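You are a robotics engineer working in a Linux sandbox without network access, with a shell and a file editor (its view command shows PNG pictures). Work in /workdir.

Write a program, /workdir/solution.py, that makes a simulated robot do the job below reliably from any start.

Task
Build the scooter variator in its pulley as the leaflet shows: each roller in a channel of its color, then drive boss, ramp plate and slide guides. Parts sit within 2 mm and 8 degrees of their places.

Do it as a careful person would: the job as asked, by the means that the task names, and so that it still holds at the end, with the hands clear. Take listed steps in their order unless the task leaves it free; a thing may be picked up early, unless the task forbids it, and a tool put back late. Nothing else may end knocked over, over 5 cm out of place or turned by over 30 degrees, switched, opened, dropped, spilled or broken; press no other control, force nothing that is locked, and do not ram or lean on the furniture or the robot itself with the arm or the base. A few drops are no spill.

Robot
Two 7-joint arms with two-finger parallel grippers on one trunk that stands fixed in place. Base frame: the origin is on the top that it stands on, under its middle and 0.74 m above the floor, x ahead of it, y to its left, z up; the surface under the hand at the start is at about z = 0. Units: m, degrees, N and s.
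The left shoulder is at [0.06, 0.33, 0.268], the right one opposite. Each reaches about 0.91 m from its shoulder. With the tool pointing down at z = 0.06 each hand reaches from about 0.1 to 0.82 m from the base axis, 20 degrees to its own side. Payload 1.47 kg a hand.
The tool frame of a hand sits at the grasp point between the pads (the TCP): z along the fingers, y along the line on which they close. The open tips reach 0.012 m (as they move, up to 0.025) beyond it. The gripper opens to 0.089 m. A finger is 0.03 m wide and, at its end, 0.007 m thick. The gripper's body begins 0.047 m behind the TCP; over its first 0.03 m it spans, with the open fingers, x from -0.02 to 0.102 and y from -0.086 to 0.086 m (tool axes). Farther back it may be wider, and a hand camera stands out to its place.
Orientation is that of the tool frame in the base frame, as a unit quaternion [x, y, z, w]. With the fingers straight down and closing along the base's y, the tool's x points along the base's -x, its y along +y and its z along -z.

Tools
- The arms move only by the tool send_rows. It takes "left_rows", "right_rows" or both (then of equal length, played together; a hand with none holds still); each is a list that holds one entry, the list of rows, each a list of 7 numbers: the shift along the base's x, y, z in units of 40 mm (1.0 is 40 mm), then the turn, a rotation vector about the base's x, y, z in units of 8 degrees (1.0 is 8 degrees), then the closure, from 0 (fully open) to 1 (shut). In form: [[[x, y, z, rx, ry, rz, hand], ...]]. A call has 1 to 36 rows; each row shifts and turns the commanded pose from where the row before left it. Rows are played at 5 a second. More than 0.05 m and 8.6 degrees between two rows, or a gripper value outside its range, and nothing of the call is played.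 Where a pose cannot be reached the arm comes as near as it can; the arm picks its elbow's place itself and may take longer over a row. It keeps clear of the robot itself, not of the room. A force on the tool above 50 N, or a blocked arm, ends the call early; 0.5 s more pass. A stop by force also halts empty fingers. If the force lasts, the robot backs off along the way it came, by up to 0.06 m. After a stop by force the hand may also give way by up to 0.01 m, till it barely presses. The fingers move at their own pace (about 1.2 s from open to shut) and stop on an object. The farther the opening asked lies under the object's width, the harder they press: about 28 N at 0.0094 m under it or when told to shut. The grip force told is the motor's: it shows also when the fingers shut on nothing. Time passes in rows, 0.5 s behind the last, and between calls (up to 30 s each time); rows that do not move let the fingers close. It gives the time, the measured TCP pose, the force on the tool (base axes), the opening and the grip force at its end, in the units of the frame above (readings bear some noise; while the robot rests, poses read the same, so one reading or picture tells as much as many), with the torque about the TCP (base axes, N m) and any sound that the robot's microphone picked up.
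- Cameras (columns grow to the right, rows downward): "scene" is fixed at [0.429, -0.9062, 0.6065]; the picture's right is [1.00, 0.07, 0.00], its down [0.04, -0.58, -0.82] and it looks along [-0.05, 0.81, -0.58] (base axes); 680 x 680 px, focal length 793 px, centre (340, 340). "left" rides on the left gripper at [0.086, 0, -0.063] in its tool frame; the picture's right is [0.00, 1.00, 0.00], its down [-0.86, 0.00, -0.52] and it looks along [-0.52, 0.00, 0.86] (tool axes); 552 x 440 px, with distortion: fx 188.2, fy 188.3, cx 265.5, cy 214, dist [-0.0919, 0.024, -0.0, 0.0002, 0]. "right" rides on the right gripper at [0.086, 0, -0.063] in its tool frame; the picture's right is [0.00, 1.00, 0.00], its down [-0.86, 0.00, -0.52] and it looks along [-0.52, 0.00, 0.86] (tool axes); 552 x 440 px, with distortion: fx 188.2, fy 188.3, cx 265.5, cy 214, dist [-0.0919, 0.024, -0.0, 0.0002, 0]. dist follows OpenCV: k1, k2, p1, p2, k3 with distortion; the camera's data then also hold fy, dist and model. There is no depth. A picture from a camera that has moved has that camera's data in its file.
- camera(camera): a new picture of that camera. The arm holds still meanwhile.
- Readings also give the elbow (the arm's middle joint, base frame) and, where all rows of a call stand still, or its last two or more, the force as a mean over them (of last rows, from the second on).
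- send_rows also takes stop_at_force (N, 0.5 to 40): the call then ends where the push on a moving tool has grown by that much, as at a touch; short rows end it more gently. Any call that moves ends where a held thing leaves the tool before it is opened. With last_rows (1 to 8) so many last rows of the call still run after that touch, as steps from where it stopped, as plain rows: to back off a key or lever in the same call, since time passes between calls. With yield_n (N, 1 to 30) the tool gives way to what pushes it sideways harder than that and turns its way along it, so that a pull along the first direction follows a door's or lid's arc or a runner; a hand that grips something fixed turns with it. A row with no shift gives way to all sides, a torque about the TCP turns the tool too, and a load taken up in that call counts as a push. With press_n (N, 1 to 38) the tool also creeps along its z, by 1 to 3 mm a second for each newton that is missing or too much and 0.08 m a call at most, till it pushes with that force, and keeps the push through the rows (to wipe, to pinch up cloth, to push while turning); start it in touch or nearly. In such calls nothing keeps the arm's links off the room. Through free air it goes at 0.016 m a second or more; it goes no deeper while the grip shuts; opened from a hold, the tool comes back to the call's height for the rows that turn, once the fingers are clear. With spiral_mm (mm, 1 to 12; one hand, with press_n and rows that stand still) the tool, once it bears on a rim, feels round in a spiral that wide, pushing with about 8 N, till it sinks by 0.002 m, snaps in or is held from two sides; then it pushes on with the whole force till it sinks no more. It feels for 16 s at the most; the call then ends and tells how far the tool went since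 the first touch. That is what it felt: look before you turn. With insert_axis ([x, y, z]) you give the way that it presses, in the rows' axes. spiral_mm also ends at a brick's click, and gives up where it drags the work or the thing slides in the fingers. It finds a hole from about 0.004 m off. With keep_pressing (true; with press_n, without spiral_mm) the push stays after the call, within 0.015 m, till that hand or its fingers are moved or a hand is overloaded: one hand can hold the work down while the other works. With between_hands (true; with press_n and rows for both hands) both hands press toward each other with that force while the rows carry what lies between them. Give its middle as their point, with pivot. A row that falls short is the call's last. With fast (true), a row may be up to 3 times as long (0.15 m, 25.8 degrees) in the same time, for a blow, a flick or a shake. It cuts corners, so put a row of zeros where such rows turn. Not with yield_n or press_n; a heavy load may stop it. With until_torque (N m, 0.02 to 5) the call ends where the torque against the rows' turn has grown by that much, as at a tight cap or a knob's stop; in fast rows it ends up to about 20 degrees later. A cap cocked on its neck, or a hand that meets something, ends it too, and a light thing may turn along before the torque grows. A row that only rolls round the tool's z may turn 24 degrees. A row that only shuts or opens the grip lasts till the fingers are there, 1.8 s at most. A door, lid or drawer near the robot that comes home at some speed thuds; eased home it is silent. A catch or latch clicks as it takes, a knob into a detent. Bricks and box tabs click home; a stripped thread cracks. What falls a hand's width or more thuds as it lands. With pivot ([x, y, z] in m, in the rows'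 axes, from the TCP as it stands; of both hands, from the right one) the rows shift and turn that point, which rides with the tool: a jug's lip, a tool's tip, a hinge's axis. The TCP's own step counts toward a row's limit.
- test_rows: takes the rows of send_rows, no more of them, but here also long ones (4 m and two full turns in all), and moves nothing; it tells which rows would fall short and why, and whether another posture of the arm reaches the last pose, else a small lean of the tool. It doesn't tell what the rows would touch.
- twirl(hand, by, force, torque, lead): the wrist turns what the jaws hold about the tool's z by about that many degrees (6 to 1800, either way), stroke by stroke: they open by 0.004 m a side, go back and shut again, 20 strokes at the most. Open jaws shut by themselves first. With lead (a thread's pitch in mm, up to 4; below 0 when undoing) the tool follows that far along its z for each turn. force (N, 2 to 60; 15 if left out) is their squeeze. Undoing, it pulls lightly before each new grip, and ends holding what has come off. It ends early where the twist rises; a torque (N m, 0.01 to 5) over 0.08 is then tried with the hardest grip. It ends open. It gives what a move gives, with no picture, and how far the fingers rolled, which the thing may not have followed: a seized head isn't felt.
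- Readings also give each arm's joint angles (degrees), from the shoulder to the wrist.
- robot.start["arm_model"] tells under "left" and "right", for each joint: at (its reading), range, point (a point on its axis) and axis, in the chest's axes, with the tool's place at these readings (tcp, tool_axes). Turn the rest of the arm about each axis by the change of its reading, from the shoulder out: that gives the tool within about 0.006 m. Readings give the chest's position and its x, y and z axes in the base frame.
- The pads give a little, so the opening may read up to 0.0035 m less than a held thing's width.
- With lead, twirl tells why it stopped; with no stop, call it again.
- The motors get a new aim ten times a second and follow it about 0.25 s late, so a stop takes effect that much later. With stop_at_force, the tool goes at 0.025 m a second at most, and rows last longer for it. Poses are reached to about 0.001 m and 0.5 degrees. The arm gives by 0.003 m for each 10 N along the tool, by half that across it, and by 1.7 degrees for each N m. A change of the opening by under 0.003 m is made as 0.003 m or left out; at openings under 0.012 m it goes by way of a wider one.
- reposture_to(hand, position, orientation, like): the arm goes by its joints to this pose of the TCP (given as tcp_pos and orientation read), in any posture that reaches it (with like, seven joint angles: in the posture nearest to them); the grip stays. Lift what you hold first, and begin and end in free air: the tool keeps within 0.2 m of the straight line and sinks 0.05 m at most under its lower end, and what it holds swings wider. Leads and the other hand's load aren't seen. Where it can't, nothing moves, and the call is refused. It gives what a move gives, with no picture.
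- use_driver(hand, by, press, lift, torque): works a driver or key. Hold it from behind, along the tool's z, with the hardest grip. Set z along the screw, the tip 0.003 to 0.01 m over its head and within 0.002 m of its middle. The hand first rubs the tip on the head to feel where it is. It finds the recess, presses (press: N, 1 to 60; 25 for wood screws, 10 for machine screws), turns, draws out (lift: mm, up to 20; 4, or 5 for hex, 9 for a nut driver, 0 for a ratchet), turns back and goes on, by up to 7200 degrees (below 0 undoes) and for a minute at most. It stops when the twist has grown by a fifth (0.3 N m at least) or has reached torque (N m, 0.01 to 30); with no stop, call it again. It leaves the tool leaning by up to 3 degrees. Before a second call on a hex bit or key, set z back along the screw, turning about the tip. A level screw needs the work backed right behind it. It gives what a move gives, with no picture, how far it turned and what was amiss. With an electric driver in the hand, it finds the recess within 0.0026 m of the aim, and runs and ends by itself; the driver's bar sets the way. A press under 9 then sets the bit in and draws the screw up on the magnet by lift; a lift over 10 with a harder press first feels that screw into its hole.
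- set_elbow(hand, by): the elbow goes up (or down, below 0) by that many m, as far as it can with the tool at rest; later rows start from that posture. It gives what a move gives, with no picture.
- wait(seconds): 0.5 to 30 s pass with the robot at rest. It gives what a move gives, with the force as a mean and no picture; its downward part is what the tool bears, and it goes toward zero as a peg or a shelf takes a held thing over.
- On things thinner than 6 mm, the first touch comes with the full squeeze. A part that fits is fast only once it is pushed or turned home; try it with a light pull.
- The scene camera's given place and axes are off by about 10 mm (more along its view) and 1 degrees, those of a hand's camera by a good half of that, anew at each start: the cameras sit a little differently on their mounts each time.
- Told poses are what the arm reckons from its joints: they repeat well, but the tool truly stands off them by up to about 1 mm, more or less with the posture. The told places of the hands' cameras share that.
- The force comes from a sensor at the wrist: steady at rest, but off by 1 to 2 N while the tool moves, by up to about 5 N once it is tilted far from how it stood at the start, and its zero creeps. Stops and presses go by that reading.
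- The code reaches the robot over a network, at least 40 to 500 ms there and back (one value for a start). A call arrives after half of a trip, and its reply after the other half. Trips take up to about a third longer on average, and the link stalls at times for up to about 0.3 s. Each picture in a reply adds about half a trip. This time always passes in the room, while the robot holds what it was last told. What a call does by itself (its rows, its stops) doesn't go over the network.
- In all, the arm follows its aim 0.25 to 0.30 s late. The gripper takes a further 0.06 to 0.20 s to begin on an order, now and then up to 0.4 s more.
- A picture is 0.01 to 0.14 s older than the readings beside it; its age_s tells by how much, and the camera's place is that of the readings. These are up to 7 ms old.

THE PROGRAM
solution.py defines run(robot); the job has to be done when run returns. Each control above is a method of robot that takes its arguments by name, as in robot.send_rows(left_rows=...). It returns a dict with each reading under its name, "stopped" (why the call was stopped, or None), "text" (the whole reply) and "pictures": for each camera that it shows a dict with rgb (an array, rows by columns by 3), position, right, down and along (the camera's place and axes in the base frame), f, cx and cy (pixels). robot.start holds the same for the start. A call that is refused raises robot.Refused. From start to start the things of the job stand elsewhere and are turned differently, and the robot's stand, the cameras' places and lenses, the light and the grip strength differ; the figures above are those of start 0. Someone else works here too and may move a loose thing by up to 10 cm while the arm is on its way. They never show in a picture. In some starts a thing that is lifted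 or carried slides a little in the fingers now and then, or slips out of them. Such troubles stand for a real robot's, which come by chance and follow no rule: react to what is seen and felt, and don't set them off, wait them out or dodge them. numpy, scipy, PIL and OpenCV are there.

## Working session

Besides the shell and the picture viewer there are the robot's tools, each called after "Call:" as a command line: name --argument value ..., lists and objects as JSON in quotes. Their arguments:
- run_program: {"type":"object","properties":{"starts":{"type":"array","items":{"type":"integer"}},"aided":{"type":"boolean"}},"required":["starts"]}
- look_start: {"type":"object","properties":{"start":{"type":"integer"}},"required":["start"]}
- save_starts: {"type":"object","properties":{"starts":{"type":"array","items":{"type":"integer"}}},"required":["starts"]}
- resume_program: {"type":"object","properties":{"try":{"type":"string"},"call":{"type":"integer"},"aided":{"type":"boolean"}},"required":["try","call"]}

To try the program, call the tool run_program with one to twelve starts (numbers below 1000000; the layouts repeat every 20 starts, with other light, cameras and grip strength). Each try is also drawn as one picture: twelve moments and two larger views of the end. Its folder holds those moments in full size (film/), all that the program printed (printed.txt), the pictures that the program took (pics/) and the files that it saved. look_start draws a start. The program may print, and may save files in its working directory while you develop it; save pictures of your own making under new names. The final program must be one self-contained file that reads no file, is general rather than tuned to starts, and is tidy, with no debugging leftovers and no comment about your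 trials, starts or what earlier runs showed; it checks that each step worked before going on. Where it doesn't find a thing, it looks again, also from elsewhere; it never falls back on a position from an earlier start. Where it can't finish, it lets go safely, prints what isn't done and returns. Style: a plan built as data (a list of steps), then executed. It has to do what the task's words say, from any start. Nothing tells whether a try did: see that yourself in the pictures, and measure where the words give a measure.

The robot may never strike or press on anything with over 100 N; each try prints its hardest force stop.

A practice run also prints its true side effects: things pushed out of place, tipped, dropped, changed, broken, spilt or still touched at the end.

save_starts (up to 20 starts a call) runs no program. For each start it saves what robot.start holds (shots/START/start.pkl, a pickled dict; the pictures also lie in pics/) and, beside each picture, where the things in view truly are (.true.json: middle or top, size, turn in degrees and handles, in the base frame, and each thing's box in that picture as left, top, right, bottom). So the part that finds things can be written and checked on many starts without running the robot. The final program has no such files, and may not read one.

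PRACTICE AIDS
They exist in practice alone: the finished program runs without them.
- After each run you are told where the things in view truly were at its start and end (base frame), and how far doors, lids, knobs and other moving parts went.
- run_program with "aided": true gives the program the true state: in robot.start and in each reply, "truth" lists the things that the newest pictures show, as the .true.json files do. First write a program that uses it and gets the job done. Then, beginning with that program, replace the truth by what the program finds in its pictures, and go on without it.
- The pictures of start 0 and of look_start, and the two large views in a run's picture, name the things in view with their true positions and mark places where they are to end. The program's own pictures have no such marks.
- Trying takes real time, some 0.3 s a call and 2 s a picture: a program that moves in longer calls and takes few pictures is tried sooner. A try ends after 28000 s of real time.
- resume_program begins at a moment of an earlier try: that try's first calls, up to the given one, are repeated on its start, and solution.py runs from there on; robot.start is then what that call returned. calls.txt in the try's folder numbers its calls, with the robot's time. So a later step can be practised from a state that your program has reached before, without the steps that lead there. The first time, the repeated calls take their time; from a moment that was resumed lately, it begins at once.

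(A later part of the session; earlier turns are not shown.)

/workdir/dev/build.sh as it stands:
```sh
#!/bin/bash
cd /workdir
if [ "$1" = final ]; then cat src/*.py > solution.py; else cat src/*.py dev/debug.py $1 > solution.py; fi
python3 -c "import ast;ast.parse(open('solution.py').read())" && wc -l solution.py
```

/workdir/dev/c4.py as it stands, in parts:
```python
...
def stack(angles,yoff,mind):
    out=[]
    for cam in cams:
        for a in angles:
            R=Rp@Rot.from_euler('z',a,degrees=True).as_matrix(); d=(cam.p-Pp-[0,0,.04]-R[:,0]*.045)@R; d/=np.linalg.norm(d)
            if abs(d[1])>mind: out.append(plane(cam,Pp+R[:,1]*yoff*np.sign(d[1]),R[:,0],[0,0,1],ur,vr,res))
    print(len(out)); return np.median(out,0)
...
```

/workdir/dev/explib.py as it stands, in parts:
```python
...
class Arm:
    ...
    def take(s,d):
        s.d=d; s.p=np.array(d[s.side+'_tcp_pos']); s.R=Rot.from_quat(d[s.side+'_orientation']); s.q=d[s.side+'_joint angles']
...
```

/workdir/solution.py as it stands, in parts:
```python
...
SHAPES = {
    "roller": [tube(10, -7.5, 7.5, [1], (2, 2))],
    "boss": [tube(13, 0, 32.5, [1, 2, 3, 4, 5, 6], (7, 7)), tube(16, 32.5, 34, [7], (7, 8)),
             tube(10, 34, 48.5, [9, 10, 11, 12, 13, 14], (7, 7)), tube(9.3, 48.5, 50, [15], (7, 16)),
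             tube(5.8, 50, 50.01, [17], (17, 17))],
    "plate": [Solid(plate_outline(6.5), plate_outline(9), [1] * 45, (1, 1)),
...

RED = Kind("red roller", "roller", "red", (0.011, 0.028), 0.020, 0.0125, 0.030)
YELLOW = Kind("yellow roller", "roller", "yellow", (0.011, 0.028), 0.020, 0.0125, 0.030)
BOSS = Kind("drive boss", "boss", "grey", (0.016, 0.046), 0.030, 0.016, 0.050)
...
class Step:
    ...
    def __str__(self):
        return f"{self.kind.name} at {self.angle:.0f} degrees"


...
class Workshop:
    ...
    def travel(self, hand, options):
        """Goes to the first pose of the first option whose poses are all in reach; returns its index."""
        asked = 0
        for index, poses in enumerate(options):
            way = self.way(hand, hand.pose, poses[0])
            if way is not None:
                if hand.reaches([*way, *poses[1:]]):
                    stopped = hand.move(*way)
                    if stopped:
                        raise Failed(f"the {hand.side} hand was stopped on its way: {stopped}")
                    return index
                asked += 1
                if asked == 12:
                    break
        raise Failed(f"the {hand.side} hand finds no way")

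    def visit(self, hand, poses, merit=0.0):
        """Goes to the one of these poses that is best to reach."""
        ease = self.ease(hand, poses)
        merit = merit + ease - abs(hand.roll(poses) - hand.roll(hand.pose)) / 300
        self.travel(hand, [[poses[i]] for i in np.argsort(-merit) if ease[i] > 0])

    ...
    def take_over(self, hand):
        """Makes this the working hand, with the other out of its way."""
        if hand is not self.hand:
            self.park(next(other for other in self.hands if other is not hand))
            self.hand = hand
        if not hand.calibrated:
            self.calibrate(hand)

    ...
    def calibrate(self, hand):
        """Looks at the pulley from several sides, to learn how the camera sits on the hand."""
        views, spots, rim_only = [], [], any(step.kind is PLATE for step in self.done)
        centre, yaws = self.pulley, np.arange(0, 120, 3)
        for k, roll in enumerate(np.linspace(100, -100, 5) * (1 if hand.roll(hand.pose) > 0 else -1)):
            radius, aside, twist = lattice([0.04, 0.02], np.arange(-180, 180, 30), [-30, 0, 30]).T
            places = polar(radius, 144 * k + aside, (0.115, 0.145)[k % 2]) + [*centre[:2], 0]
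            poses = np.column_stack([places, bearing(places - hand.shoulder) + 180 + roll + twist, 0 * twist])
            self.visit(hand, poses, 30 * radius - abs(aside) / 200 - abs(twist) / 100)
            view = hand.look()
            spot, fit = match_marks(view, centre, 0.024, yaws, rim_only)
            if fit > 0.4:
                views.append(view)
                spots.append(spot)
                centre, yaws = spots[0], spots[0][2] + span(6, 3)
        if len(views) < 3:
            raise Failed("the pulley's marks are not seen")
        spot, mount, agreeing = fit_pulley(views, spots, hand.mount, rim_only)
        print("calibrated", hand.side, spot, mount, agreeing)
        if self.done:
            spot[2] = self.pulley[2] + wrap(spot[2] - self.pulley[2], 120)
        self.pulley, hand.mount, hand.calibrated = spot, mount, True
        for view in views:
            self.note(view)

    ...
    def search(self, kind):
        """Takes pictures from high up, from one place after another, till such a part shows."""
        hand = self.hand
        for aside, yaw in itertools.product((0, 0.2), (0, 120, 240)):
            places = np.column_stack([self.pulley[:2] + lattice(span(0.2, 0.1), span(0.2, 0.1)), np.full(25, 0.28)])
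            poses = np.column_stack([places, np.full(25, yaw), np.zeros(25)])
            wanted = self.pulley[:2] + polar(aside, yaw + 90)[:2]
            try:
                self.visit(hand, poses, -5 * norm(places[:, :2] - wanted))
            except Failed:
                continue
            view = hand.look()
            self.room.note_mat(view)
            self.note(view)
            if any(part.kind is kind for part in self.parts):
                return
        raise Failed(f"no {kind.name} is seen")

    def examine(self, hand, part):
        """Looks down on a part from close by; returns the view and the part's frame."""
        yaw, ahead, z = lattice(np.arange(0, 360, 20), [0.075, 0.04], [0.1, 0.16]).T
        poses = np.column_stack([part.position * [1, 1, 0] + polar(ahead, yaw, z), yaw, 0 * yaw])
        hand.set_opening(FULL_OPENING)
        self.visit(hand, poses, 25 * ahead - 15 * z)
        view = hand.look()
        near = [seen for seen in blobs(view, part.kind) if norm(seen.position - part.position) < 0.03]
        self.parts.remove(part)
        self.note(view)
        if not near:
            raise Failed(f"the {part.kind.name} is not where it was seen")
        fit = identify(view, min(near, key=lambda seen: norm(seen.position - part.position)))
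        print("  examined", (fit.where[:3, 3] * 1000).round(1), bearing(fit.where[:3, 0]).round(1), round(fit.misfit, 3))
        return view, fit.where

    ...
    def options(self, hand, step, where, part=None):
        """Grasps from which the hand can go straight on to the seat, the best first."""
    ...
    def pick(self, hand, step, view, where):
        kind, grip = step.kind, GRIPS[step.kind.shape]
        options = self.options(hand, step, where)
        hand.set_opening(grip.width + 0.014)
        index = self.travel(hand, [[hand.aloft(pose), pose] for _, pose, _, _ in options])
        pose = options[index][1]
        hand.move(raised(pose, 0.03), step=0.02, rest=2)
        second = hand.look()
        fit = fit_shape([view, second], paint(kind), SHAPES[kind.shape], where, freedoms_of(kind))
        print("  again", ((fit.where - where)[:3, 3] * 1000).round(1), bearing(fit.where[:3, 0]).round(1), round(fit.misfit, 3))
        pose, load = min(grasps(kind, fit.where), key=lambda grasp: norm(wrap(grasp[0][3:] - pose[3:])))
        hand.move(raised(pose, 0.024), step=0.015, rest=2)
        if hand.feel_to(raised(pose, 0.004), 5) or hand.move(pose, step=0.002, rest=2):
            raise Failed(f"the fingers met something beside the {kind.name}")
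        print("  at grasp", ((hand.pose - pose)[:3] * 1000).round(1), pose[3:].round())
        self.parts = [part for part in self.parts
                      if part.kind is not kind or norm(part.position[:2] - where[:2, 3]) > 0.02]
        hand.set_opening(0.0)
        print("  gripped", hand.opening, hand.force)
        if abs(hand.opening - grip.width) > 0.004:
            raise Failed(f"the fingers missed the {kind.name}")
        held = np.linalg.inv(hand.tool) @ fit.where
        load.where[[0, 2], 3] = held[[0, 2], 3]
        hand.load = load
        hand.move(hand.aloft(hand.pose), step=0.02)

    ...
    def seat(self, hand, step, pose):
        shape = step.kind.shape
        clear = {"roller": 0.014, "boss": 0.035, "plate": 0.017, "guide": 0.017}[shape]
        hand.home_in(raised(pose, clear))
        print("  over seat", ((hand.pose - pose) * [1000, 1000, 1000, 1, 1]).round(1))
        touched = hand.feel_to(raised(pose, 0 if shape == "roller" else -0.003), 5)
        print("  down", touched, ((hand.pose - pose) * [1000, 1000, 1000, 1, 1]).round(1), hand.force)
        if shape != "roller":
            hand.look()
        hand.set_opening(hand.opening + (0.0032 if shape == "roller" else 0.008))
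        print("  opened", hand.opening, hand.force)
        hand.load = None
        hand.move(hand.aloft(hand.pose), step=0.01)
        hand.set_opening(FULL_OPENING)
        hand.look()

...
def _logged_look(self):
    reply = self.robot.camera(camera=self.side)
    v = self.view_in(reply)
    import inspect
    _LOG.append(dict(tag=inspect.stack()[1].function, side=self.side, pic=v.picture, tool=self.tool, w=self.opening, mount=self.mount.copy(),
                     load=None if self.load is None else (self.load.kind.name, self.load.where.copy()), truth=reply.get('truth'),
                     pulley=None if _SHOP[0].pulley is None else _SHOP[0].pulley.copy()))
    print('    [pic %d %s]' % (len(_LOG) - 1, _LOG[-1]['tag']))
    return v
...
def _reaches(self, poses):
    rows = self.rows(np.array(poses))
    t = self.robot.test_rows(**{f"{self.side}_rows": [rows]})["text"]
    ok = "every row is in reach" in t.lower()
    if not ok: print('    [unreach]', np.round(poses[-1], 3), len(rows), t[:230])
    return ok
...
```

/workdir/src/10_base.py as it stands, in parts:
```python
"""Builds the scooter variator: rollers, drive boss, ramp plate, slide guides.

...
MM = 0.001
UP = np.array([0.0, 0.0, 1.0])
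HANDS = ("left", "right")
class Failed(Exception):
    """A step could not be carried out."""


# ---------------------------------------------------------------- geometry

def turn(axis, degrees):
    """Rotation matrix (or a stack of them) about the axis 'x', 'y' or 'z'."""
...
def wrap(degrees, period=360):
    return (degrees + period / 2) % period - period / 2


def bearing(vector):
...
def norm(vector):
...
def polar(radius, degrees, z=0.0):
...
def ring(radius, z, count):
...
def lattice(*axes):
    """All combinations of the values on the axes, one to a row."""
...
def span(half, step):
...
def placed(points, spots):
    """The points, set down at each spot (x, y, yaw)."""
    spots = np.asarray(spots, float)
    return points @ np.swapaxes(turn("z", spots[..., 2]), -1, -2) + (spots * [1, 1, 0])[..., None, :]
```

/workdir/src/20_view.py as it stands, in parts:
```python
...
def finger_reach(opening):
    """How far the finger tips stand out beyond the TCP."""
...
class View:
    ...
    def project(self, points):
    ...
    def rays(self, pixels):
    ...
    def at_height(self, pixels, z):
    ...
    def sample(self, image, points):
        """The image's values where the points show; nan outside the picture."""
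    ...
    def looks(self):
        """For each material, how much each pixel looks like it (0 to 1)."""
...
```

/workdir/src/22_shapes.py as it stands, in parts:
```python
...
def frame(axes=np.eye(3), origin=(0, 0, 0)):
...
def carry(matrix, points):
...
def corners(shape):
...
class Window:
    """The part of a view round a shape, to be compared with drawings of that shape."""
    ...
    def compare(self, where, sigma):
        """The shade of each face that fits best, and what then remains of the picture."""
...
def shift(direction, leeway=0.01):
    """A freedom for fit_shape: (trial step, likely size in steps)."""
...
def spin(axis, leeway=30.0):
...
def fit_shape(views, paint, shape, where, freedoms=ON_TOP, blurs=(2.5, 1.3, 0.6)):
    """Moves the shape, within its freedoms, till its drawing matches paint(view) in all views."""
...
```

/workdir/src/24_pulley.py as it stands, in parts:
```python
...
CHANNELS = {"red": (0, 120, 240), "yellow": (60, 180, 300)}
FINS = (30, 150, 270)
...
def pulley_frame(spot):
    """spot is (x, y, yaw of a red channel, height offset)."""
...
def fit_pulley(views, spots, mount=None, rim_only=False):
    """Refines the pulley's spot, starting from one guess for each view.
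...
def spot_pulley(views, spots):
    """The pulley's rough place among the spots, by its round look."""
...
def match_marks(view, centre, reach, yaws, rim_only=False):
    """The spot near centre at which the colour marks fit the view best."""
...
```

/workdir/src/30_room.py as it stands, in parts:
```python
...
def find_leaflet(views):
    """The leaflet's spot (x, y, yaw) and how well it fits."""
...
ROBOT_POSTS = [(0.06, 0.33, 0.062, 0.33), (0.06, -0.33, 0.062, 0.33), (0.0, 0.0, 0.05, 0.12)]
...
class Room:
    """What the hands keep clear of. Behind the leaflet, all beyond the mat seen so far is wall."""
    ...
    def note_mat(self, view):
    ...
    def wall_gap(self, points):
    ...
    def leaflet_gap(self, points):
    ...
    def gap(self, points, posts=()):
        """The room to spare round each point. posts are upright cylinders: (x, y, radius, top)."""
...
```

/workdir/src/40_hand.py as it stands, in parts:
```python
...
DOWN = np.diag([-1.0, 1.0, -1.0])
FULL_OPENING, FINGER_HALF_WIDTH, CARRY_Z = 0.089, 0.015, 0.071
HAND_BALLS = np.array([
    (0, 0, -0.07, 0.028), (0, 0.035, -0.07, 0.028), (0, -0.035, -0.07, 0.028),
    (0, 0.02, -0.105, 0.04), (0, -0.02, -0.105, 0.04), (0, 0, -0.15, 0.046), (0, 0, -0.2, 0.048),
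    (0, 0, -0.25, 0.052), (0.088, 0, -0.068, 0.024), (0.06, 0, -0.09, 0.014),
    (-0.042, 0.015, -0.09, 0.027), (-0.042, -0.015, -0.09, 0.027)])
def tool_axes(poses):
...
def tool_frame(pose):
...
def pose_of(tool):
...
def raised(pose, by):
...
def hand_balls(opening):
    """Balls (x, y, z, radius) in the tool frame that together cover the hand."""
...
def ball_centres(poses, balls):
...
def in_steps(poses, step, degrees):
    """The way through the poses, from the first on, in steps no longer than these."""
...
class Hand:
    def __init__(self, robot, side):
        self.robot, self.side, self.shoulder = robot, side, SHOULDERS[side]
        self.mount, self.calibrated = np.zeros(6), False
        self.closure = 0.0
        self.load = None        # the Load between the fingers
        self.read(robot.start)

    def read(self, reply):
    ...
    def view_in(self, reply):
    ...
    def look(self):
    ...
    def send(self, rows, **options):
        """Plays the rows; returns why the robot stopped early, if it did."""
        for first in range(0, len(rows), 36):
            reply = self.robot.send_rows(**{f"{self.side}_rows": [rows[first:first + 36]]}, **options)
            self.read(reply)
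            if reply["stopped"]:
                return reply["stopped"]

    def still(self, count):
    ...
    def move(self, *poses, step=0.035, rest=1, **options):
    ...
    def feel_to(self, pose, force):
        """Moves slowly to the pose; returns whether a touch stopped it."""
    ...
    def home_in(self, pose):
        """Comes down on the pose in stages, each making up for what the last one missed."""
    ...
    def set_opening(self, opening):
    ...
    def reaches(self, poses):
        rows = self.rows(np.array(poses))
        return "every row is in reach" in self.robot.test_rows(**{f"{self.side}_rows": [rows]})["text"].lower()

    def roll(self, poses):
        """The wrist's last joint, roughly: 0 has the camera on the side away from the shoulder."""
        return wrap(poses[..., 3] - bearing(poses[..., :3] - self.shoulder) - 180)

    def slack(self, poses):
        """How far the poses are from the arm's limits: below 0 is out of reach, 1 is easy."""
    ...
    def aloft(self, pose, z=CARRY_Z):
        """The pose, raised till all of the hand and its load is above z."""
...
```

```bash
cd /workdir; cat > src/32_parts.py <<'E'
# ---------------------------------------------------------------- finding the parts

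@dataclass(frozen=True)
class Kind:
    name: str
    shape: str
    material: str
    size: tuple         # least and greatest square root of the area that it covers in a picture
    middle: float       # the height at which it shows where it waits
    radius: float
    top: float

    @property
    def solids(self):
        return SHAPES[self.shape]

    def paint(self, view):
        """The image in which it stands out best."""
        return view.tints if self.shape in ("boss", "guide") else view.looks[self.material]


RED = Kind("red roller", "roller", "red", (0.011, 0.028), 0.020, 0.0115, 0.030)
YELLOW = Kind("yellow roller", "roller", "yellow", (0.011, 0.028), 0.020, 0.0115, 0.030)
BOSS = Kind("drive boss", "boss", "grey", (0.016, 0.046), 0.030, 0.016, 0.050)
PLATE = Kind("ramp plate", "plate", "gold", (0.045, 0.115), 0.009, 0.053, 0.019)
GUIDE = Kind("slide guide", "guide", "dark", (0.011, 0.031), 0.007, 0.011, 0.015)
KINDS = (PLATE, BOSS, RED, YELLOW, GUIDE)

LYING = turn("x", -90)
# How each shape can come to rest, the usual way first: (axes, headings that look different).
ATTITUDES = {
    "roller": [(LYING, range(0, 180, 20)), (np.eye(3), [0])],
    "boss": [(np.eye(3), [0]), (turn("x", -84.7), range(0, 360, 20)), (turn("x", 180), [0])],
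    "plate": [(np.eye(3), range(0, 120, 10))],
    "guide": [(turn(axis, angle), range(0, 360, 20))
              for axis, angle in (("x", 0), ("x", 180), ("x", 90), ("x", -90), ("y", 90), ("y", -90))],
}


@dataclass(eq=False)
class Part:
    kind: Kind
    position: np.ndarray
    doubt: float                # grows with the camera's distance and with an odd look
    where: np.ndarray = None    # its frame, once it has been examined
    clutter: list = field(default_factory=list)
    refused: list = field(default_factory=list)     # the (hand, direct) ways that have failed on it

    @property
    def post(self):
        return (*self.position[:2], self.kind.radius, self.kind.top)


def blobs(view, kind):
    """The patches in a view that have the colour and size of this kind of part."""
    mask = (view.looks[kind.material] > 0.5) & view.clear
    mask = cv2.morphologyEx(mask.astype(np.uint8), cv2.MORPH_CLOSE, np.ones((3, 3)))
    _, _, stats, middles = cv2.connectedComponentsWithStats(mask)
    for k in np.flatnonzero(stats[1:, cv2.CC_STAT_AREA] >= 12) + 1:
        ray, right, down = view.rays(middles[k] + [[0, 0], [1, 0], [0, 1]])
        position = view.at_height(middles[k], kind.middle)
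        distance = norm(position - view.position)
        size = distance * np.sqrt(stats[k, cv2.CC_STAT_AREA] * norm(np.cross(right - ray, down - ray)))
        if ray[2] < -0.4 and kind.size[0] < size < kind.size[1]:
            around = position * [1, 1, 0] + ring(kind.radius + 0.014, 0.0, 16)
            own, mat = (np.nan_to_num(view.sample(view.looks[name], around)).mean()
                        for name in ("gold" if kind is YELLOW else kind.material, "mat"))
            if kind.shape == "roller" and own < 0.35:
                yield Part(kind, position, distance)
            elif own < 0.35 and mat > 0.4:
                yield Part(kind, position, distance + 3 * (1 - mat))


def crossing(views, points):
    """The point nearest to the lines of sight through these points, and how far they miss it."""
    ways = [(point - view.position) / norm(point - view.position) for view, point in zip(views, points)]
    across = [np.eye(3) - np.outer(way, way) for way in ways]
    point = np.linalg.solve(sum(across), sum(a @ view.position for a, view in zip(across, views)))
    return point, max(norm(a @ (point - view.position)) for a, view in zip(across, views))


def misfit_of(views, kind, where):
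    compared = [Window(view, kind.paint(view), kind.solids, where, 7).compare(where, 1.3) for view in views]
    return sum((rest ** 2).sum() for _, rest, _ in compared) / sum((whole ** 2).sum() + 1e-9 for *_, whole in compared)


def refit(views, kind, where, tilting=False):
    freedoms = [shift([1, 0, 0]), shift([0, 1, 0]), shift(UP, 0.003)]
    turns = [np.eye(3)[k] for k in range(3)] if tilting else [UP]
    if kind.shape in ("roller", "boss"):
        turns = list(where[:3, :2].T) if tilting else turns[:int(abs(where[2, 2]) < 0.99)]
    return fit_shape(views, kind.paint, kind.solids, where, freedoms + [spin(axis) for axis in turns])


def identify(views, kind, centre):
    """The frame in which the part's shape fits the views best; the first looks down on it."""
    points, pixel = corners(kind.solids), views[0].project(centre)
    guesses = []
    for rank, (axes, headings) in enumerate(ATTITUDES[kind.shape]):
        turned = points @ axes.T
        middle, lowest = (turned.min(0) + turned.max(0)) / 2, turned[:, 2].min()
        resting = middle[2] - lowest
        for z, heading in lattice([resting] + [centre[2]] * (centre[2] > resting + 0.004), headings):
            where = frame(turn("z", heading), views[0].at_height(pixel, z)) @ frame(axes, -middle)
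            guesses.append((misfit_of(views, kind, where), rank, where))
    guesses.sort(key=lambda guess: guess[0])
    usual = [guess for guess in guesses if guess[1] == 0][:3]
    fits = [(refit(views, kind, where), rank) for _, rank, where in usual + [g for g in guesses[:8] if g[1]]]
    print("    hypotheses", [(rank, round(float(fit.misfit), 3)) for fit, rank in fits])
    level = min(fits, key=lambda pair: pair[0].misfit * (1.15 if pair[1] else 1))[0]
    tilted = refit(views, kind, level.where, tilting=True)
    tilt = np.degrees(np.arccos(np.clip(tilted.where[2, :3] @ level.where[2, :3], -1, 1)))
    print("    tilted", round(tilt, 1), round(float(tilted.misfit), 3))
    return tilted if tilt > 7 and tilted.misfit < 0.8 * level.misfit else level


def clutter_round(views, kind, where):
    """Low posts for whatever lies or stands right next to a part."""
    points = carry(where, corners(kind.solids))
    cells = lattice(span(0.04, 0.004), span(0.04, 0.004), [0.008]) + points.mean(0) * [1, 1, 0]
    outline = cv2.convexHull(np.float32(views[0].project(points)))
    beside = [cv2.pointPolygonTest(outline, tuple(pixel), True) < -4 for pixel in views[0].project(cells)]
    taken = np.all([view.sample(view.looks["mat"], cells) < 0.3 for view in views], 0)
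    return [(x, y, 0.002, 0.012) for x, y, _ in cells[taken & beside]]


E
cat > src/45_grips.py <<'E'
# ---------------------------------------------------------------- holding a part

@dataclass(frozen=True)
class Pinch:
    """A place where the pads can hold a part, in the part's frame."""
    width: float
    face: np.ndarray            # points midway between the two faces that the pads press on
    depth: float                # how far the finger tips go beyond the middle of these
    line: tuple = None          # along which the fingers close; None is any line across the part's z
    collar: tuple = ()          # (radius, z) of rings that stand out beside the pads


def on_axis(low, high):
    return lattice([0], [0], np.linspace(low, high, 6)) * MM


# The first pinch of each shape is the one with which it is seated.
PINCHES = {
    "roller": [Pinch(0.015, np.vstack([ring(0.005, 0, 6), ring(0.008, 0, 12)]), 0.0, (0, 0, 1)),
               Pinch(0.020, on_axis(-6, 6), 0.003)],
    "boss": [Pinch(0.020, on_axis(38, 47), 0.0065, collar=((0.016, 0.034),)),
             Pinch(0.026, on_axis(4, 24), 0.004, collar=((0.016, 0.034),)),
             Pinch(0.032, on_axis(32.5, 34), 0.006)],
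    "plate": [Pinch(0.032, on_axis(12, 17), 0.004, collar=((0.021, 0.009), (0.028, 0.009)))],
    "guide": [Pinch(0.017, lattice([-5, 0, 5], [0], [7, 10, 13]) * MM, 0.0035, (0, 1, 0)),
              Pinch(0.015, lattice([0], [-6, 0, 6], [7, 10, 13]) * MM, 0.0035, (1, 0, 0)),
              Pinch(0.015, lattice([-3, 1, 5], [-3.5, 3.5], [7.5]) * MM, 0.002, (0, 0, 1))],
}
LEANS = (-22, -12, 0, 12, 24, 36, 50)


@dataclass
class Load:
    kind: Kind
    where: np.ndarray   # the part's frame in the tool frame

    @property
    def points(self):
        return carry(self.where, corners(self.kind.solids))

    def balls(self):
        return np.column_stack([self.points[::3], np.full(len(self.points[::3]), 0.001)])

    def pose_for(self, where):
        return pose_of(where @ np.linalg.inv(self.where))


@dataclass
class Grasp:
    pose: np.ndarray
    width: float
    opening: float
    cover: float        # the share of the part's face that the pads cover


def load_of(kind, tool, where):
    """What a tool holds that has closed on a part. The pads centre it and square it up."""
    held = np.linalg.inv(tool) @ where
    if kind.shape == "roller" and abs(held[1, 2]) > 0.9:
        held[:3, :3], held[1, 3] = DOWN @ LYING, 0.0
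    elif tilt_of(kind, where[2, 2]) < 3 and abs(tool[2, 2]) > 0.999:
        yaw = bearing(where[:3, 0]) - pose_of(tool)[3]
        held[:3, :3], held[1, 3] = DOWN @ turn("z", 90 * round(yaw / 90) if kind is GUIDE else yaw), 0.0
    return Load(kind, held)


def tilt_of(kind, rise):
    """How far a part is from the attitude in which it is seated, from the rise of its own z."""
    angle = np.degrees(np.arccos(np.clip(rise, -1, 1)))
    return abs(angle - 90) if kind.shape == "roller" else angle


def pinch_poses(kind, pinch, where, direct):
    """The poses that put the pads on a pinch, and how much of its face each covers.

    The direct ones hold the part so that it can go straight into the pulley."""
    if pinch.line is None:
        yaws = np.arange(0, 360, 30) if abs(where[2, 2]) > 0.96 else bearing(where[:3, 2]) + np.array([0, 180])
    else:
        line = where[:3, :3] @ pinch.line
        yaws = bearing(line) + np.array([90, -90] if abs(line[2]) < 0.45 else [])
    if not direct:
        choices = LEANS, span(0.008, 0.008), span(0.006, 0.003)
    elif kind.shape == "roller":
        choices = LEANS[:-1], [0], [0, -0.003]
    else:
        choices = [0], [0], [0]
    yaw, lean, aside, deeper = lattice(yaws, *choices).T
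    reach, poses = finger_reach(pinch.width), np.column_stack([np.zeros((len(yaw), 3)), yaw, lean])
    axes = tool_axes(poses)
    offsets = np.column_stack([aside, 0 * aside, pinch.depth + deeper - reach])
    poses[:, :3] = carry(where, pinch.face.mean(0)) + np.einsum("nij,nj->ni", axes, offsets)

    def in_tool(points):
        return np.moveaxis((carry(where, points) - poses[:, None, :3]) @ axes, -1, 0)

    x, _, z = in_tool(pinch.face)
    cover = ((abs(x) < FINGER_HALF_WIDTH - 0.0015) & (z < reach - 0.0018)).mean(1)
    for radius, height in pinch.collar:
        x, y, z = in_tool(ring(radius, height, 36))
        cover[((abs(x) < FINGER_HALF_WIDTH + 0.001) & (z < reach + 0.001) & (abs(y) > pinch.width / 2)).any(1)] = 0
    return poses[cover > 0.15], cover[cover > 0.15]


# ---------------------------------------------------------------- the seats

@dataclass(frozen=True)
class Seat:
    origin: tuple       # where the part's frame comes, for a seat at angle 0 in the pulley's frame
    turns: tuple        # its axes there, all alike by its symmetry
    entry: float        # the height above that from which it can touch the pulley
    force: float


SEATS = {
    "roller": Seat((0.042, 0, 0.046), tuple(turn("z", flip) @ turn("y", lean) @ LYING
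                                            for flip in (0, 180) for lean in (0, 12, -12)), 0.008, 4),
    "boss": Seat((0, 0, 0.016), tuple(turn("z", range(0, 360, 30))), 0.033, 12),
    "plate": Seat((0, 0, 0.0455), tuple(turn("z", FINS)), 0.017, 12),
    "guide": Seat((0.046, 0, 0.0495), (np.eye(3),), 0.013, 12),
}


E
cat > src/60_job.py <<'E'
# ---------------------------------------------------------------- the job

@dataclass(frozen=True)
class Step:
    kind: Kind
    angle: float = 0.0      # where its seat lies round the pulley

    def __str__(self):
        return self.kind.name + (f" at {self.angle:.0f} degrees" if self.kind not in (BOSS, PLATE) else "")


PLAN = [*(Step(RED, angle) for angle in CHANNELS["red"]),
        *(Step(YELLOW, angle) for angle in CHANNELS["yellow"]),
        Step(BOSS),
        Step(PLATE),
        *(Step(GUIDE, angle) for angle in FINS)]

CELL = 0.01
CELLS = lattice(np.arange(0, 0.85, CELL), span(0.85, CELL), [0]).reshape(85, -1, 3)


class Workshop:
    def __init__(self, robot):
        self.robot = robot
        self.hands = [Hand(robot, side) for side in HANDS]
        self.hand = self.room = self.pulley = None
        self.parts, self.done = [], []
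        self.bare = np.zeros(CELLS.shape[:2], bool)

    @property
    def covered(self):
        return Step(PLATE) in self.done

    # ------------------------------------------------------------ getting about

    def posts(self, but=None):
        return [(*self.pulley[:2], 0.061, 0.066), (*self.pulley[:2], 0.082, 0.022),
                *(part.post for part in self.parts if part is not but and part.doubt < 1.5)]

    def gaps(self, poses, balls, posts=()):
        return (self.room.gap(ball_centres(poses, balls), posts) - balls[:, 3]).min(-1)

    def ease(self, hand, poses):
        """How well the poses suit the arm: below 0 not at all, 1 at best."""
        return np.minimum(hand.slack(poses), self.gaps(poses, HAND_BALLS) / 0.015)

    def way(self, hand, start, goal, gate=None):
        balls = hand.balls()
        for way in hand.ways(start, goal, gate):
            poses = np.vstack([way[0], in_steps(way, 0.02, 10)])
            if all(spare.min() >= min(0.0, spare[0]) for spare in (self.gaps(poses, balls), hand.slack(poses))):
                return way

    def travel(self, hand, options, gate=None):
        """Goes to the first pose of the first option whose poses are all in reach; returns its index."""
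        asked = 0
        for index, poses in enumerate(options[:60]):
            for through in dict.fromkeys((gate and tuple(gate), None)):
                way = self.way(hand, hand.pose, poses[0], through and (np.array(through[:2]), through[2]))
                if way is not None and asked < 12:
                    asked += 1
                    if hand.reaches([*way, *poses[1:]]):
                        stopped = hand.move(*way)
                        if stopped:
                            raise Failed(f"the {hand.side} hand was stopped on its way: {stopped}")
                        return index
        raise NoWay(f"the {hand.side} hand finds no way")

    def visit(self, hand, poses, merit=0.0):
        """Goes to the one of these poses that is best to reach."""
        ease = self.ease(hand, poses)
        merit = merit + ease - abs(hand.roll(poses) - hand.roll(hand.pose)) / 300
        self.travel(hand, [[poses[i]] for i in np.argsort(-merit) if ease[i] > 0])

    def park(self, hand):
        outward = np.sign(hand.shoulder[1])
        out, radius, roll = lattice(np.arange(-40, 91, 10), [0.24, 0.3], [-90, 0, 90]).T
        places = hand.shoulder * [1, 1, 0] + polar(radius, outward * out, 0.46)
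        self.visit(hand, np.column_stack([places, outward * out + 180 + roll, 0 * roll]), out / 30 - radius * 3)

    def take_over(self, hand):
        """Makes this the working hand, with the other out of its way."""
        if hand is not self.hand:
            self.park(next(other for other in self.hands if other is not hand))
            self.hand = hand
        if not hand.calibrated:
            self.calibrate(hand)

    # ------------------------------------------------------------ looking

    def note(self, view):
        """Remembers the bare mat and the loose parts that the view shows."""
        mat = view.sample(np.where(view.clear, view.looks["mat"], np.nan), CELLS)
        steep = norm((CELLS - view.position)[..., :2]) < 1.3 * view.position[2]
        self.bare = np.where(steep & np.isfinite(mat), mat > 0.5, self.bare)
        for part in (part for kind in KINDS for part in blobs(view, kind)):
            hidden = self.room.leaflet_gap(np.linspace(view.position, part.position, 30)).min() < 0
            taken = min(norm(part.position[:2] - post[:2]) - post[2] for post in [*ROBOT_POSTS, self.posts()[1]]) < 0
            if hidden or taken or self.room.wall_gap(part.position) < 0.1:
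                continue
            known = [other for other in self.parts if other.kind is part.kind
                     and norm((other.position - part.position)[:2]) < part.kind.radius + 0.012]
            if not known:
                self.parts.append(part)
            elif part.doubt < known[0].doubt + 0.05 and known[0].where is None:
                known[0].position, known[0].doubt = part.position, part.doubt

    def look_round(self):
        views = [hand.view_in(self.robot.start) for hand in self.hands]
        leaflet, fit = find_leaflet(views)
        self.room = Room(leaflet)
        for view in views:
            self.room.note_mat(view)
        spot, fit = spot_pulley(views, lattice(np.arange(0.1, 0.7, 0.006), span(0.6, 0.006), [0]))
        self.pulley = np.r_[spot, 0.0]
        for view in views:
            self.note(view)

    def calibrate(self, hand):
        """Looks at the pulley from several sides, to learn how the camera sits on the hand."""
        views, spots = [], []
        centre, yaws = self.pulley, np.arange(0, 120, 3)
        for k, roll in enumerate(np.linspace(100, -100, 5) * (1 if hand.roll(hand.pose) > 0 else -1)):
            radius, aside, twist = lattice([0.04, 0.02], np.arange(-180, 180, 30), [-30, 0, 30]).T
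            places = polar(radius, 144 * k + aside, (0.115, 0.145)[k % 2]) + [*centre[:2], 0]
            poses = np.column_stack([places, bearing(places - hand.shoulder) + 180 + roll + twist, 0 * twist])
            self.visit(hand, poses, 30 * radius - abs(aside) / 200 - abs(twist) / 100)
            view = hand.look()
            spot, fit = match_marks(view, centre, 0.024, yaws, self.covered)
            if fit > 0.4:
                views.append(view)
                spots.append(spot)
                centre, yaws = spots[0], spots[0][2] + span(6, 3)
        if len(views) < 3:
            raise Failed("the pulley's marks are not seen")
        spot, mount, agreeing = fit_pulley(views, spots, hand.mount, self.covered)
        print("calibrated", hand.side, spot.round(4), mount.round(4), agreeing)
        if any(other.calibrated for other in self.hands):
            spot[2] = self.pulley[2] + wrap(spot[2] - self.pulley[2], 120)
        self.pulley, hand.mount, hand.calibrated = spot, mount, True
        for view in views:
            self.note(view)

    def see_pulley(self, view):
        spot, fit = match_marks(view, self.pulley, 0.002, self.pulley[2] + span(6, 3), self.covered)
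        spot, _, agreeing = fit_pulley([view], [spot], rim_only=self.covered)
        print("  pulley", ((spot - self.pulley) * [1000, 1000, 1, 1000]).round(2), round(fit, 2), agreeing)
        if agreeing >= 15:
            self.pulley = spot

    def look_down_on(self, hand, point, height=0.1):
        yaw, ahead, z = lattice(np.arange(0, 360, 20), [0.08, 0.055, 0.03], [height, height + 0.06]).T
        poses = np.column_stack([polar(ahead, yaw, z) + [*point[:2], 0], yaw, 0 * yaw])
        self.visit(hand, poses, 30 * ahead - 15 * z)
        return hand.look()

    def search(self, kind):
        """Takes pictures from high up, from one place after another, till such a part shows."""
        hand = self.hand
        for aside, yaw in itertools.product((0, 0.2), (0, 120, 240)):
            places = np.column_stack([self.pulley[:2] + lattice(span(0.2, 0.1), span(0.2, 0.1)), np.full(25, 0.28)])
            poses = np.column_stack([places, np.full(25, yaw), np.zeros(25)])
            wanted = self.pulley[:2] + polar(aside, yaw + 90)[:2]
            try:
                self.visit(hand, poses, -5 * norm(places[:, :2] - wanted))
            except NoWay:
                continue
            view = hand.look()
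            self.room.note_mat(view)
            self.note(view)
            if any(part.kind is kind for part in self.parts):
                return
        raise Failed(f"no {kind.name} is seen")

    def examine(self, hand, part):
        """Looks at a part from close by, from above and from the side; returns the views."""
        kind, points = part.kind, []
        views = [self.look_down_on(hand, part.position)]
        while len(points) < 2:
            near = [seen.position for seen in blobs(views[-1], kind) if norm(seen.position - part.position) < 0.03]
            if not near:
                self.parts.remove(part)
                self.note(views[-1])
                raise Failed(f"the {kind.name} is not where it was seen")
            part.position = min(near, key=lambda position: norm(position - part.position))
            points.append(part.position)
            if len(points) == 1:
                yaw, back, z = lattice(hand.pose[3] + span(160, 20), [0.0, 0.02], [0.1, 0.15]).T
                poses = np.column_stack([polar(-back, yaw, z) + part.position * [1, 1, 0], yaw, 0 * yaw])
                self.visit(hand, poses, -15 * z)
                views.append(hand.look())
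        centre, miss = crossing(views, points)
        fit = identify(views, kind, centre)
        print("  examined", (centre * 1000).round(1), round(miss * 1000, 1), (fit.where[:3, 3] * 1000).round(1),
              bearing(fit.where[:3, 0]).round(1), "up", fit.where[2, :3].round(2), round(fit.misfit, 3))
        part.where, part.doubt = fit.where, 0.0
        part.position = carry(fit.where, corners(kind.solids)).mean(0)
        part.clutter = clutter_round(views, kind, fit.where)
        self.note(views[0])
        return views

    # ------------------------------------------------------------ planning

    def seats(self, step):
        seat = SEATS[step.kind.shape]
        return [pulley_frame(self.pulley) @ frame(turn("z", step.angle)) @ frame(axes, seat.origin) for axes in seat.turns]

    def endings(self, hand, step, load, start):
        """For each way of seating the load: the hand's pose and its merit, nan if out of reach."""
        poses = np.array([load.pose_for(seat) for seat in self.seats(step)])
        poses[:, 2] += FINGER_HALF_WIDTH * np.sin(np.radians(abs(poses[:, 4])))
        ease = self.ease(hand, poses)
        merit = ease - abs(poses[:, 4]) / 15 - abs(hand.roll(poses) - hand.roll(start)) / 600
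        return poses, np.where(ease > 0, merit, np.nan)

    def grasps(self, hand, step, part, direct):
        """The hand's grasps of a part with their merits, the best first.

        Direct ones lead straight to the seat; the others set it down better first."""
        kind = part.kind
        usual = frame(ATTITUDES[kind.shape][0][0], part.position * [1, 1, kind.shape == "roller"])
        where = usual if part.where is None else part.where
        if direct and tilt_of(kind, where[2, 2]) > (15 if kind.shape == "roller" else 3):
            return []
        found = []
        for pinch, spare in itertools.product(PINCHES[kind.shape][:1 if direct else None], (0.014, 0.007)):
            poses, cover = pinch_poses(kind, pinch, where, direct)
            balls = hand_balls(pinch.width + spare)
            ease, gaps = self.ease(hand, poses), self.gaps(poses, balls, self.posts(but=part))
            cramped = np.minimum(self.gaps(poses, balls, part.clutter), gaps).clip(None, 0.002) - 0.002
            merit = ease + 2 * np.sqrt(cover) + 250 * cramped + 30 * spare - abs(poses[:, 4]) / (25 if direct else 80)
            if not direct:
                x, _, z = (where[:3, 2] @ tool_axes(poses)).T
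                leans = np.radians(np.linspace(LEANS[0], LEANS[-1], 19))[:, None]
                merit -= tilt_of(kind, np.sin(leans) * x - np.cos(leans) * z).min(0) / 15 + 3
            for i in np.flatnonzero((ease > 0) & (gaps > 0)):
                ending = self.endings(hand, step, load_of(kind, tool_frame(poses[i]), where), poses[i])[1] if direct else [0]
                if np.isfinite(ending).any():
                    found.append((merit[i] + np.nanmax(ending), Grasp(poses[i], pinch.width, pinch.width + spare, cover[i])))
        return sorted(found, key=lambda option: -option[0])

    def choose(self, step, parts):
        """The part to take next, the hand for it, and whether it can go straight to its seat."""
        choices = []
        for direct in (True, False):
            for part, hand in itertools.product(parts, self.hands):
                grasps = self.grasps(hand, step, part, direct)
                if grasps:
                    merit = grasps[0][0] + 0.7 * (hand is self.hand) - 2 * part.doubt
                    choices.append((merit - 4 * part.refused.count((hand.side, direct)), part, hand, direct))
        print("  choices", [(round(m, 1), p.position[:2].round(2).tolist(), h.side, d) for m, p, h, d in sorted(choices, key=lambda c: -c[0])[:3]])
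        return max(choices, key=lambda choice: choice[0])[1:] if choices else None

    # ------------------------------------------------------------ handling

    def pick(self, hand, step, part, views, direct):
        kind = part.kind
        grasps = [grasp for _, grasp in self.grasps(hand, step, part, direct)]
        grasp = grasps[self.travel(hand, [[hand.aloft(grasp.pose), grasp.pose] for grasp in grasps])]
        hand.set_opening(grasp.opening)
        hand.move(hand.aloft(grasp.pose, part.position[2] * 2 + 0.012), step=0.02, rest=2)
        view = hand.look()
        fit = refit([views[0], view], kind, part.where)
        print("  again", ((fit.where - part.where)[:3, 3] * 1000).round(1), bearing(fit.where[:3, 0]).round(1), round(fit.misfit, 3),
              "grasp", grasp.pose[3:].round(), grasp.width, grasp.opening, round(grasp.cover, 2))
        pose = pose_of(fit.where @ np.linalg.inv(part.where) @ tool_frame(grasp.pose))
        hand.move(raised(pose, hand.pose[2] - pose[2] - 0.005), step=0.015, rest=2)
        if hand.feel_to(raised(pose, 0.004), 5) or hand.move(pose, step=0.002, rest=2):
            raise Failed(f"the fingers met something beside the {kind.name}")
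        hand.set_opening(0.0)
        print("  gripped", hand.opening, ((hand.pose - pose)[:3] * 1000).round(1), hand.force)
        self.parts.remove(part)
        if abs(hand.opening - grasp.width) > 0.004:
            raise Failed(f"the fingers missed the {kind.name}")
        hand.load = load_of(kind, hand.tool, fit.where)
        if hand.move(hand.aloft(hand.pose)):
            raise Failed(f"the {kind.name} was not lifted")

    def set_down(self, hand, step):
        """Puts the load on a free place of the mat, as upright as the hand can turn it."""
        load = hand.load
        free = CELL * cv2.distanceTransform(self.bare.astype(np.uint8), cv2.DIST_L2, 5)[::3, ::3]
        places = CELLS[::3, ::3][free > load.kind.radius + 0.03]
        places = places[self.room.gap(places + 0.005 * UP, self.posts()) > 0.004]
        fitter = max(self.hands, key=lambda other: other.slack(np.r_[self.seats(step)[0][:2, 3], 0.08, other.facing(self.pulley), 0]))
        handy = np.minimum(*(abs(norm(places[:, :2] - fitter.shoulder[:2]) - 0.42).clip(0.15) - 0.15,) * 2)
        cost = 3 * norm(places[:, :2] - hand.pose[:2]) + 30 * handy + 10 * (0.16 - norm(places[:, :2] - self.pulley[:2])).clip(0)
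        order = np.argsort(cost)[:25]
        index, yaw, lean = lattice(order, np.arange(0, 360, 30), np.arange(-42, 55, 6)).T
        poses = np.column_stack([places[index.astype(int)], yaw, lean])
        axes, balls = tool_axes(poses), hand_balls(hand.opening + 0.012)
        part_low = (load.points @ axes[:, 2].T).min(0)
        hand_low = (balls[:, :3] @ axes[:, 2].T - balls[:, 3:]).min(0)
        poses[:, :3] -= axes @ load.points.mean(0) * [1, 1, 0] + np.minimum(part_low, hand_low)[:, None] * UP
        ease = np.minimum(self.ease(hand, poses), self.gaps(raised(poses, 0.016), balls, self.posts()) / 0.015)
        merit = ease - cost[index.astype(int)] - tilt_of(load.kind, axes[:, 2] @ load.where[:3, 2]) / 10 \
            - 200 * (part_low - hand_low).clip(0) - abs(lean) / 100 - abs(hand.roll(poses) - hand.roll(hand.pose)) / 400
        poses = [poses[i] for i in np.argsort(-merit) if ease[i] > 0]
        pose = poses[self.travel(hand, [[hand.aloft(pose), pose] for pose in poses[:60]])]
        hand.move(raised(pose, 0.014))
        touched = hand.feel_to(raised(pose, -0.004), 4)
        print("  set down", pose.round(3), touched, ((hand.pose - pose)[:3] * 1000).round(1))
        self.parts.append(Part(load.kind, carry(hand.tool, load.points).mean(0), 0.0))
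        self.let_go(hand, 0.012)

    def let_go(self, hand, spare):
        hand.set_opening(hand.opening + spare)
        hand.load = None
        hand.move(hand.aloft(hand.pose), step=0.012)
        hand.set_opening(FULL_OPENING)

    def bring(self, hand, step):
        """Carries the load over its seat; returns which of the seat's turns it is to take."""
        poses, merit = self.endings(hand, step, hand.load, hand.pose)
        order = [i for i in np.argsort(-merit) if np.isfinite(merit[i])]
        gate = None if step.kind in (BOSS, PLATE) else (*self.pulley[:2], 0.11)
        return order[self.travel(hand, [[hand.aloft(poses[i]), poses[i]] for i in order], gate)]

    def seat(self, hand, step):
        seat, turned = SEATS[step.kind.shape], self.bring(hand, step)
        self.see_pulley(hand.look())
        pose = self.endings(hand, step, hand.load, hand.pose)[0][turned]
        hand.home_in(raised(pose, seat.entry))
        print("  over seat", ((hand.pose - pose)[:3] * 1000).round(1), pose[3:].round())
        touched = hand.feel_to(raised(pose, 0 if step.kind.shape == "roller" else -0.006), seat.force)
        print("  down", touched, ((hand.pose - pose)[:3] * 1000).round(1), hand.force)
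        if step.kind.shape != "roller":
            for force in (6, 20):
                hand.send(hand.still(6), press_n=force)
                print("  pressed", force, ((hand.pose - pose)[:3] * 1000).round(1), hand.force)
            hand.look()
        self.let_go(hand, 0.0032 if step.kind.shape == "roller" else 0.008)
        self.done.append(step)
        self.see_pulley(self.look_down_on(hand, self.pulley, 0.11))

    def attempt(self, step):
        choice = None
        for _ in range(2):
            choice = choice or self.choose(step, [part for part in self.parts if part.kind is step.kind])
            if not choice:
                self.parts = [part for part in self.parts if part.kind is not step.kind]
                self.search(step.kind)
        if not choice:
            raise Failed(f"no {step.kind.name} is in reach")
        part, hand, direct = choice
        self.take_over(hand)
        views = self.examine(hand, part)
        choice = self.choose(step, [part])
        if choice and choice[1] is hand:
            direct = choice[2]
            part.refused.append((hand.side, direct))
            self.pick(hand, step, part, views, direct)
            (self.seat if direct else self.set_down)(hand, step)


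def run(robot):
    shop = Workshop(robot)
    shop.look_round()
    shop.take_over(min(shop.hands, key=lambda hand: norm(hand.shoulder[:2] - shop.pulley[:2])))
    work(shop)


def work(shop):
    for step in PLAN:
        for attempt in range(8):
            if step in shop.done:
                break
            print(step)
            try:
                shop.attempt(step)
            except Failed as trouble:
                print("  !!", trouble)
                hand = shop.hand
                if hand.load is not None and hand.opening > 0.008:
                    shop.set_down(hand, step)
                elif hand.closure > 0:
                    hand.load = None
                    hand.move(hand.aloft(hand.pose))
                    hand.set_opening(FULL_OPENING)
                    shop.note(hand.look())
        else:
            return
E
python3 - <<'E'
p='/workdir/src/10_base.py'
s=open(p).read()
s=s.replace('''    """A step could not be carried out."""
''','''    """A step could not be carried out."""


class NoWay(Failed):
    """A hand cannot get where it should."""
''')
open(p,'w').write(s)
p='/workdir/src/40_hand.py'
s=open(p).read()
s=s.replace('''    def roll(self, poses):''','''    def facing(self, point):
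        """The yaw at which the wrist is in the middle of its range over this point."""
        return bearing(point[:2] - self.shoulder[:2]) + 180

    def roll(self, poses):''')
open(p,'w').write(s)
E
cat > dev/debug.py <<'E'


# ======== development hooks ========
import pickle, traceback, inspect, base64, time as _time
np.set_printoptions(suppress=True, linewidth=200)
_LOG, _SHOP, _STATES, _CALLS = [], [], {}, [0]
class _Robot:
    def __init__(s, r): s._r = r; s.start = r.start
    def __getattr__(s, n):
        f = getattr(s._r, n)
        def g(**k):
            _CALLS[0] += 1; d = f(**k)
            if d.get('stopped'): print('    [call %d stop] %s' % (_CALLS[0], d['stopped'][:200]))
            if 'sound' in d['text'].lower() or 'click' in d['text'].lower(): print('    [sound]', [l for l in d['text'].split('\n') if 'sound' in l.lower() or 'click' in l.lower()])
            return d
        return g
def _logged_look(self):
    reply = self.robot.camera(camera=self.side)
    v = self.view_in(reply)
    _LOG.append(dict(tag=inspect.stack()[1].function, side=self.side, pic=v.picture, tool=self.tool, w=self.opening, mount=self.mount.copy(),
                     load=None if self.load is None else (self.load.kind.name, self.load.where.copy()), truth=reply.get('truth'),
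                     pulley=None if _SHOP[0].pulley is None else _SHOP[0].pulley.copy(), call=_CALLS[0], done=len(_SHOP[0].done)))
    print('    [pic %d %s]' % (len(_LOG) - 1, _LOG[-1]['tag']))
    return v
Hand.look = _logged_look
_init = Workshop.__init__
def _shop_init(self, robot):
    _SHOP.append(self); _init(self, robot)
Workshop.__init__ = _shop_init
def _reaches(self, poses):
    rows = self.rows(np.array(poses))
    t = self.robot.test_rows(**{f"{self.side}_rows": [rows]})["text"]
    ok = "every row is in reach" in t.lower()
    if not ok: print('    [unreach]', np.round(poses[-1], 3), len(rows), t[:230])
    return ok
Hand.reaches = _reaches
_attempt = Workshop.attempt
def _saving_attempt(s, step):
    for h in s.hands[:1]: h.send(h.still(1))
    _STATES[_CALLS[0]] = dict(pulley=s.pulley.copy(), done=[PLAN.index(d) for d in s.done], room=dict(s.room.__dict__), bare=np.packbits(s.bare),
        parts=[(KINDS.index(p.kind), p.position, p.doubt) for p in s.parts], hand=s.hands.index(s.hand),
        hands=[(h.mount, h.calibrated, h.closure) for h in s.hands])
    print('    [state at call %d, cpu %.0f]' % (_CALLS[0], _time.process_time()))
    return _attempt(s, step)
Workshop.attempt = _saving_attempt
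def _restore(robot, blob):
    d = pickle.loads(base64.b64decode(blob)); s = Workshop(robot)
    s.pulley = d['pulley']; s.done = [PLAN[i] for i in d['done']]; s.room = Room(np.zeros(3)); s.room.__dict__.update(d['room'])
    s.bare = np.unpackbits(d['bare'])[:s.bare.size].reshape(s.bare.shape) > 0
    s.parts = [Part(KINDS[k], p, u) for k, p, u in d['parts']]; s.hand = s.hands[d['hand']]
    for h, (m, c, cl) in zip(s.hands, d['hands']): h.mount, h.calibrated, h.closure = m, c, cl
    return s
_run = run
def run(robot):
    try:
        _run(_Robot(robot))
    except Exception:
        print(traceback.format_exc())
    finally:
        pickle.dump(_LOG, open('log.pkl', 'wb')); pickle.dump(_STATES, open('states.pkl', 'wb'))
E
cat > dev/res.sh <<'E'
#!/bin/bash
# res.sh RUN CALL [extra.py]
cd /workdir
python3 - "$@" <<'P' > /tmp/res.py
import sys,pickle,glob,base64
run,call=int(sys.argv[1]),int(sys.argv[2])
d=pickle.load(open(glob.glob(f'/workdir/runs/{run:03d}_*/states.pkl')[0],'rb'))[call]
print('_BLOB=%r'%base64.b64encode(pickle.dumps(d)))
print('def _run(robot):\n    _CALLS[0]=%d\n    work(_restore(robot,_BLOB))'%call)
if len(sys.argv)>3: print(open(sys.argv[3]).read())
P
dev/build.sh /tmp/res.py
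E
chmod +x dev/res.sh; dev/build.sh
```

```text
1442 solution.py
```

Call:
run_program --starts '[10]' --aided true

```text
start 10: the program ran to its end; ended at 35 s after 24 calls; force stops 0; side effects: none; picture: runs/014_start10/film.png
truly, at the start (base frame, m): red roller middle [0.316, 0.417, 0.02], turned -106.0 degrees; yellow roller middle [0.302, 0.367, 0.02], turned -106.0 degrees; red roller middle [0.287, 0.317, 0.02], turned -106.0 degrees; yellow roller middle [0.368, 0.402, 0.02], turned -106.0 degrees; red roller middle [0.354, 0.352, 0.02], turned -106.0 degrees; yellow roller middle [0.339, 0.302, 0.02], turned -106.0 degrees; drive boss middle [0.421, 0.181, 0.025], turned 178.0 degrees; ramp plate middle [0.385, -0.177, 0.01], turned 11.0 degrees; slide guide middle [0.398, 0.046, 0.008], turned -16.0 degrees; slide guide middle [0.162, -0.129, 0.008], turned -151.0 degrees; slide guide middle [0.313, 0.028, 0.008], turned -66.0 degrees; roller rest middle [0.328, 0.359, 0.007], turned -106.0 degrees; variator pulley middle [0.305, 0.15, 0.035], turned -90.0 degrees; leaflet middle [0.617, 0.094, 0.133], turned -89.0 degrees
truly, at the end (base frame, m): red roller middle [0.316, 0.417, 0.02], turned -106.0 degrees; yellow roller middle [0.302, 0.367, 0.02], turned -106.0 degrees; red roller middle [0.287, 0.317, 0.02], turned -106.0 degrees; yellow roller middle [0.368, 0.402, 0.02], turned -106.0 degrees; red roller middle [0.354, 0.352, 0.02], turned -106.0 degrees; yellow roller middle [0.339, 0.302, 0.02], turned -106.0 degrees; drive boss middle [0.421, 0.181, 0.025], turned 178.0 degrees; ramp plate middle [0.385, -0.177, 0.01], turned 11.0 degrees; slide guide middle [0.398, 0.046, 0.008], turned -16.0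 degrees; slide guide middle [0.162, -0.129, 0.008], turned -151.0 degrees; slide guide middle [0.313, 0.028, 0.008], turned -66.0 degrees; roller rest middle [0.328, 0.359, 0.007], turned -106.0 degrees; variator pulley middle [0.305, 0.15, 0.035], turned -90.0 degrees; leaflet middle [0.617, 0.094, 0.133], turned -89.0 degrees
    [pic 0 calibrate]
    [pic 1 calibrate]
    [pic 2 calibrate]
    [pic 3 calibrate]
    [pic 4 calibrate]
calibrated left [ 0.3062  0.1495 29.9294  0.    ] [-0.0004  0.0008  0.0056 -0.2801  0.4518 -0.211 ] 107.6
red roller at 0 degrees
    [state at call 18, cpu 2]
  choices [(np.float64(3.8), [0.36, 0.35], 'left', True), (np.float64(3.5), [0.32, 0.42], 'left', True), (np.float64(3.3), [0.29, 0.32], 'left', True)]
    [pic 5 look_down_on]
    [pic 6 examine]
Traceback (most recent call last):
  File "solution.py", line 1438, in run
    _run(_Robot(robot))
    ~~~~^^^^^^^^^^^^^^^
  File "solution.py", line 1360, in run
    work(shop)
    ~~~~^^^^^^
  File "solution.py", line 1370, in work
    shop.attempt(step)
    ~~~~~~~~~~~~^^^^^^
  File "solution.py", line 1426, in _saving_attempt
    return _attempt(s, step)
  File "solution.py", line 1347, in attempt
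    views = self.examine(hand, part)
  File "solution.py", line 1193, in examine
    fit = identify(views, kind, centre)
  File "solution.py", line 682, in identify
    for z, heading in lattice([resting] + [centre[2]] * (centre[2] > resting + 0.004), headings):
                                          ~~~~~~~~~~~~^~~~~~~~~~~~~~~~~~~~~~~~~~~~~~~
TypeError: can't multiply sequence by non-int of type 'numpy.bool'
```

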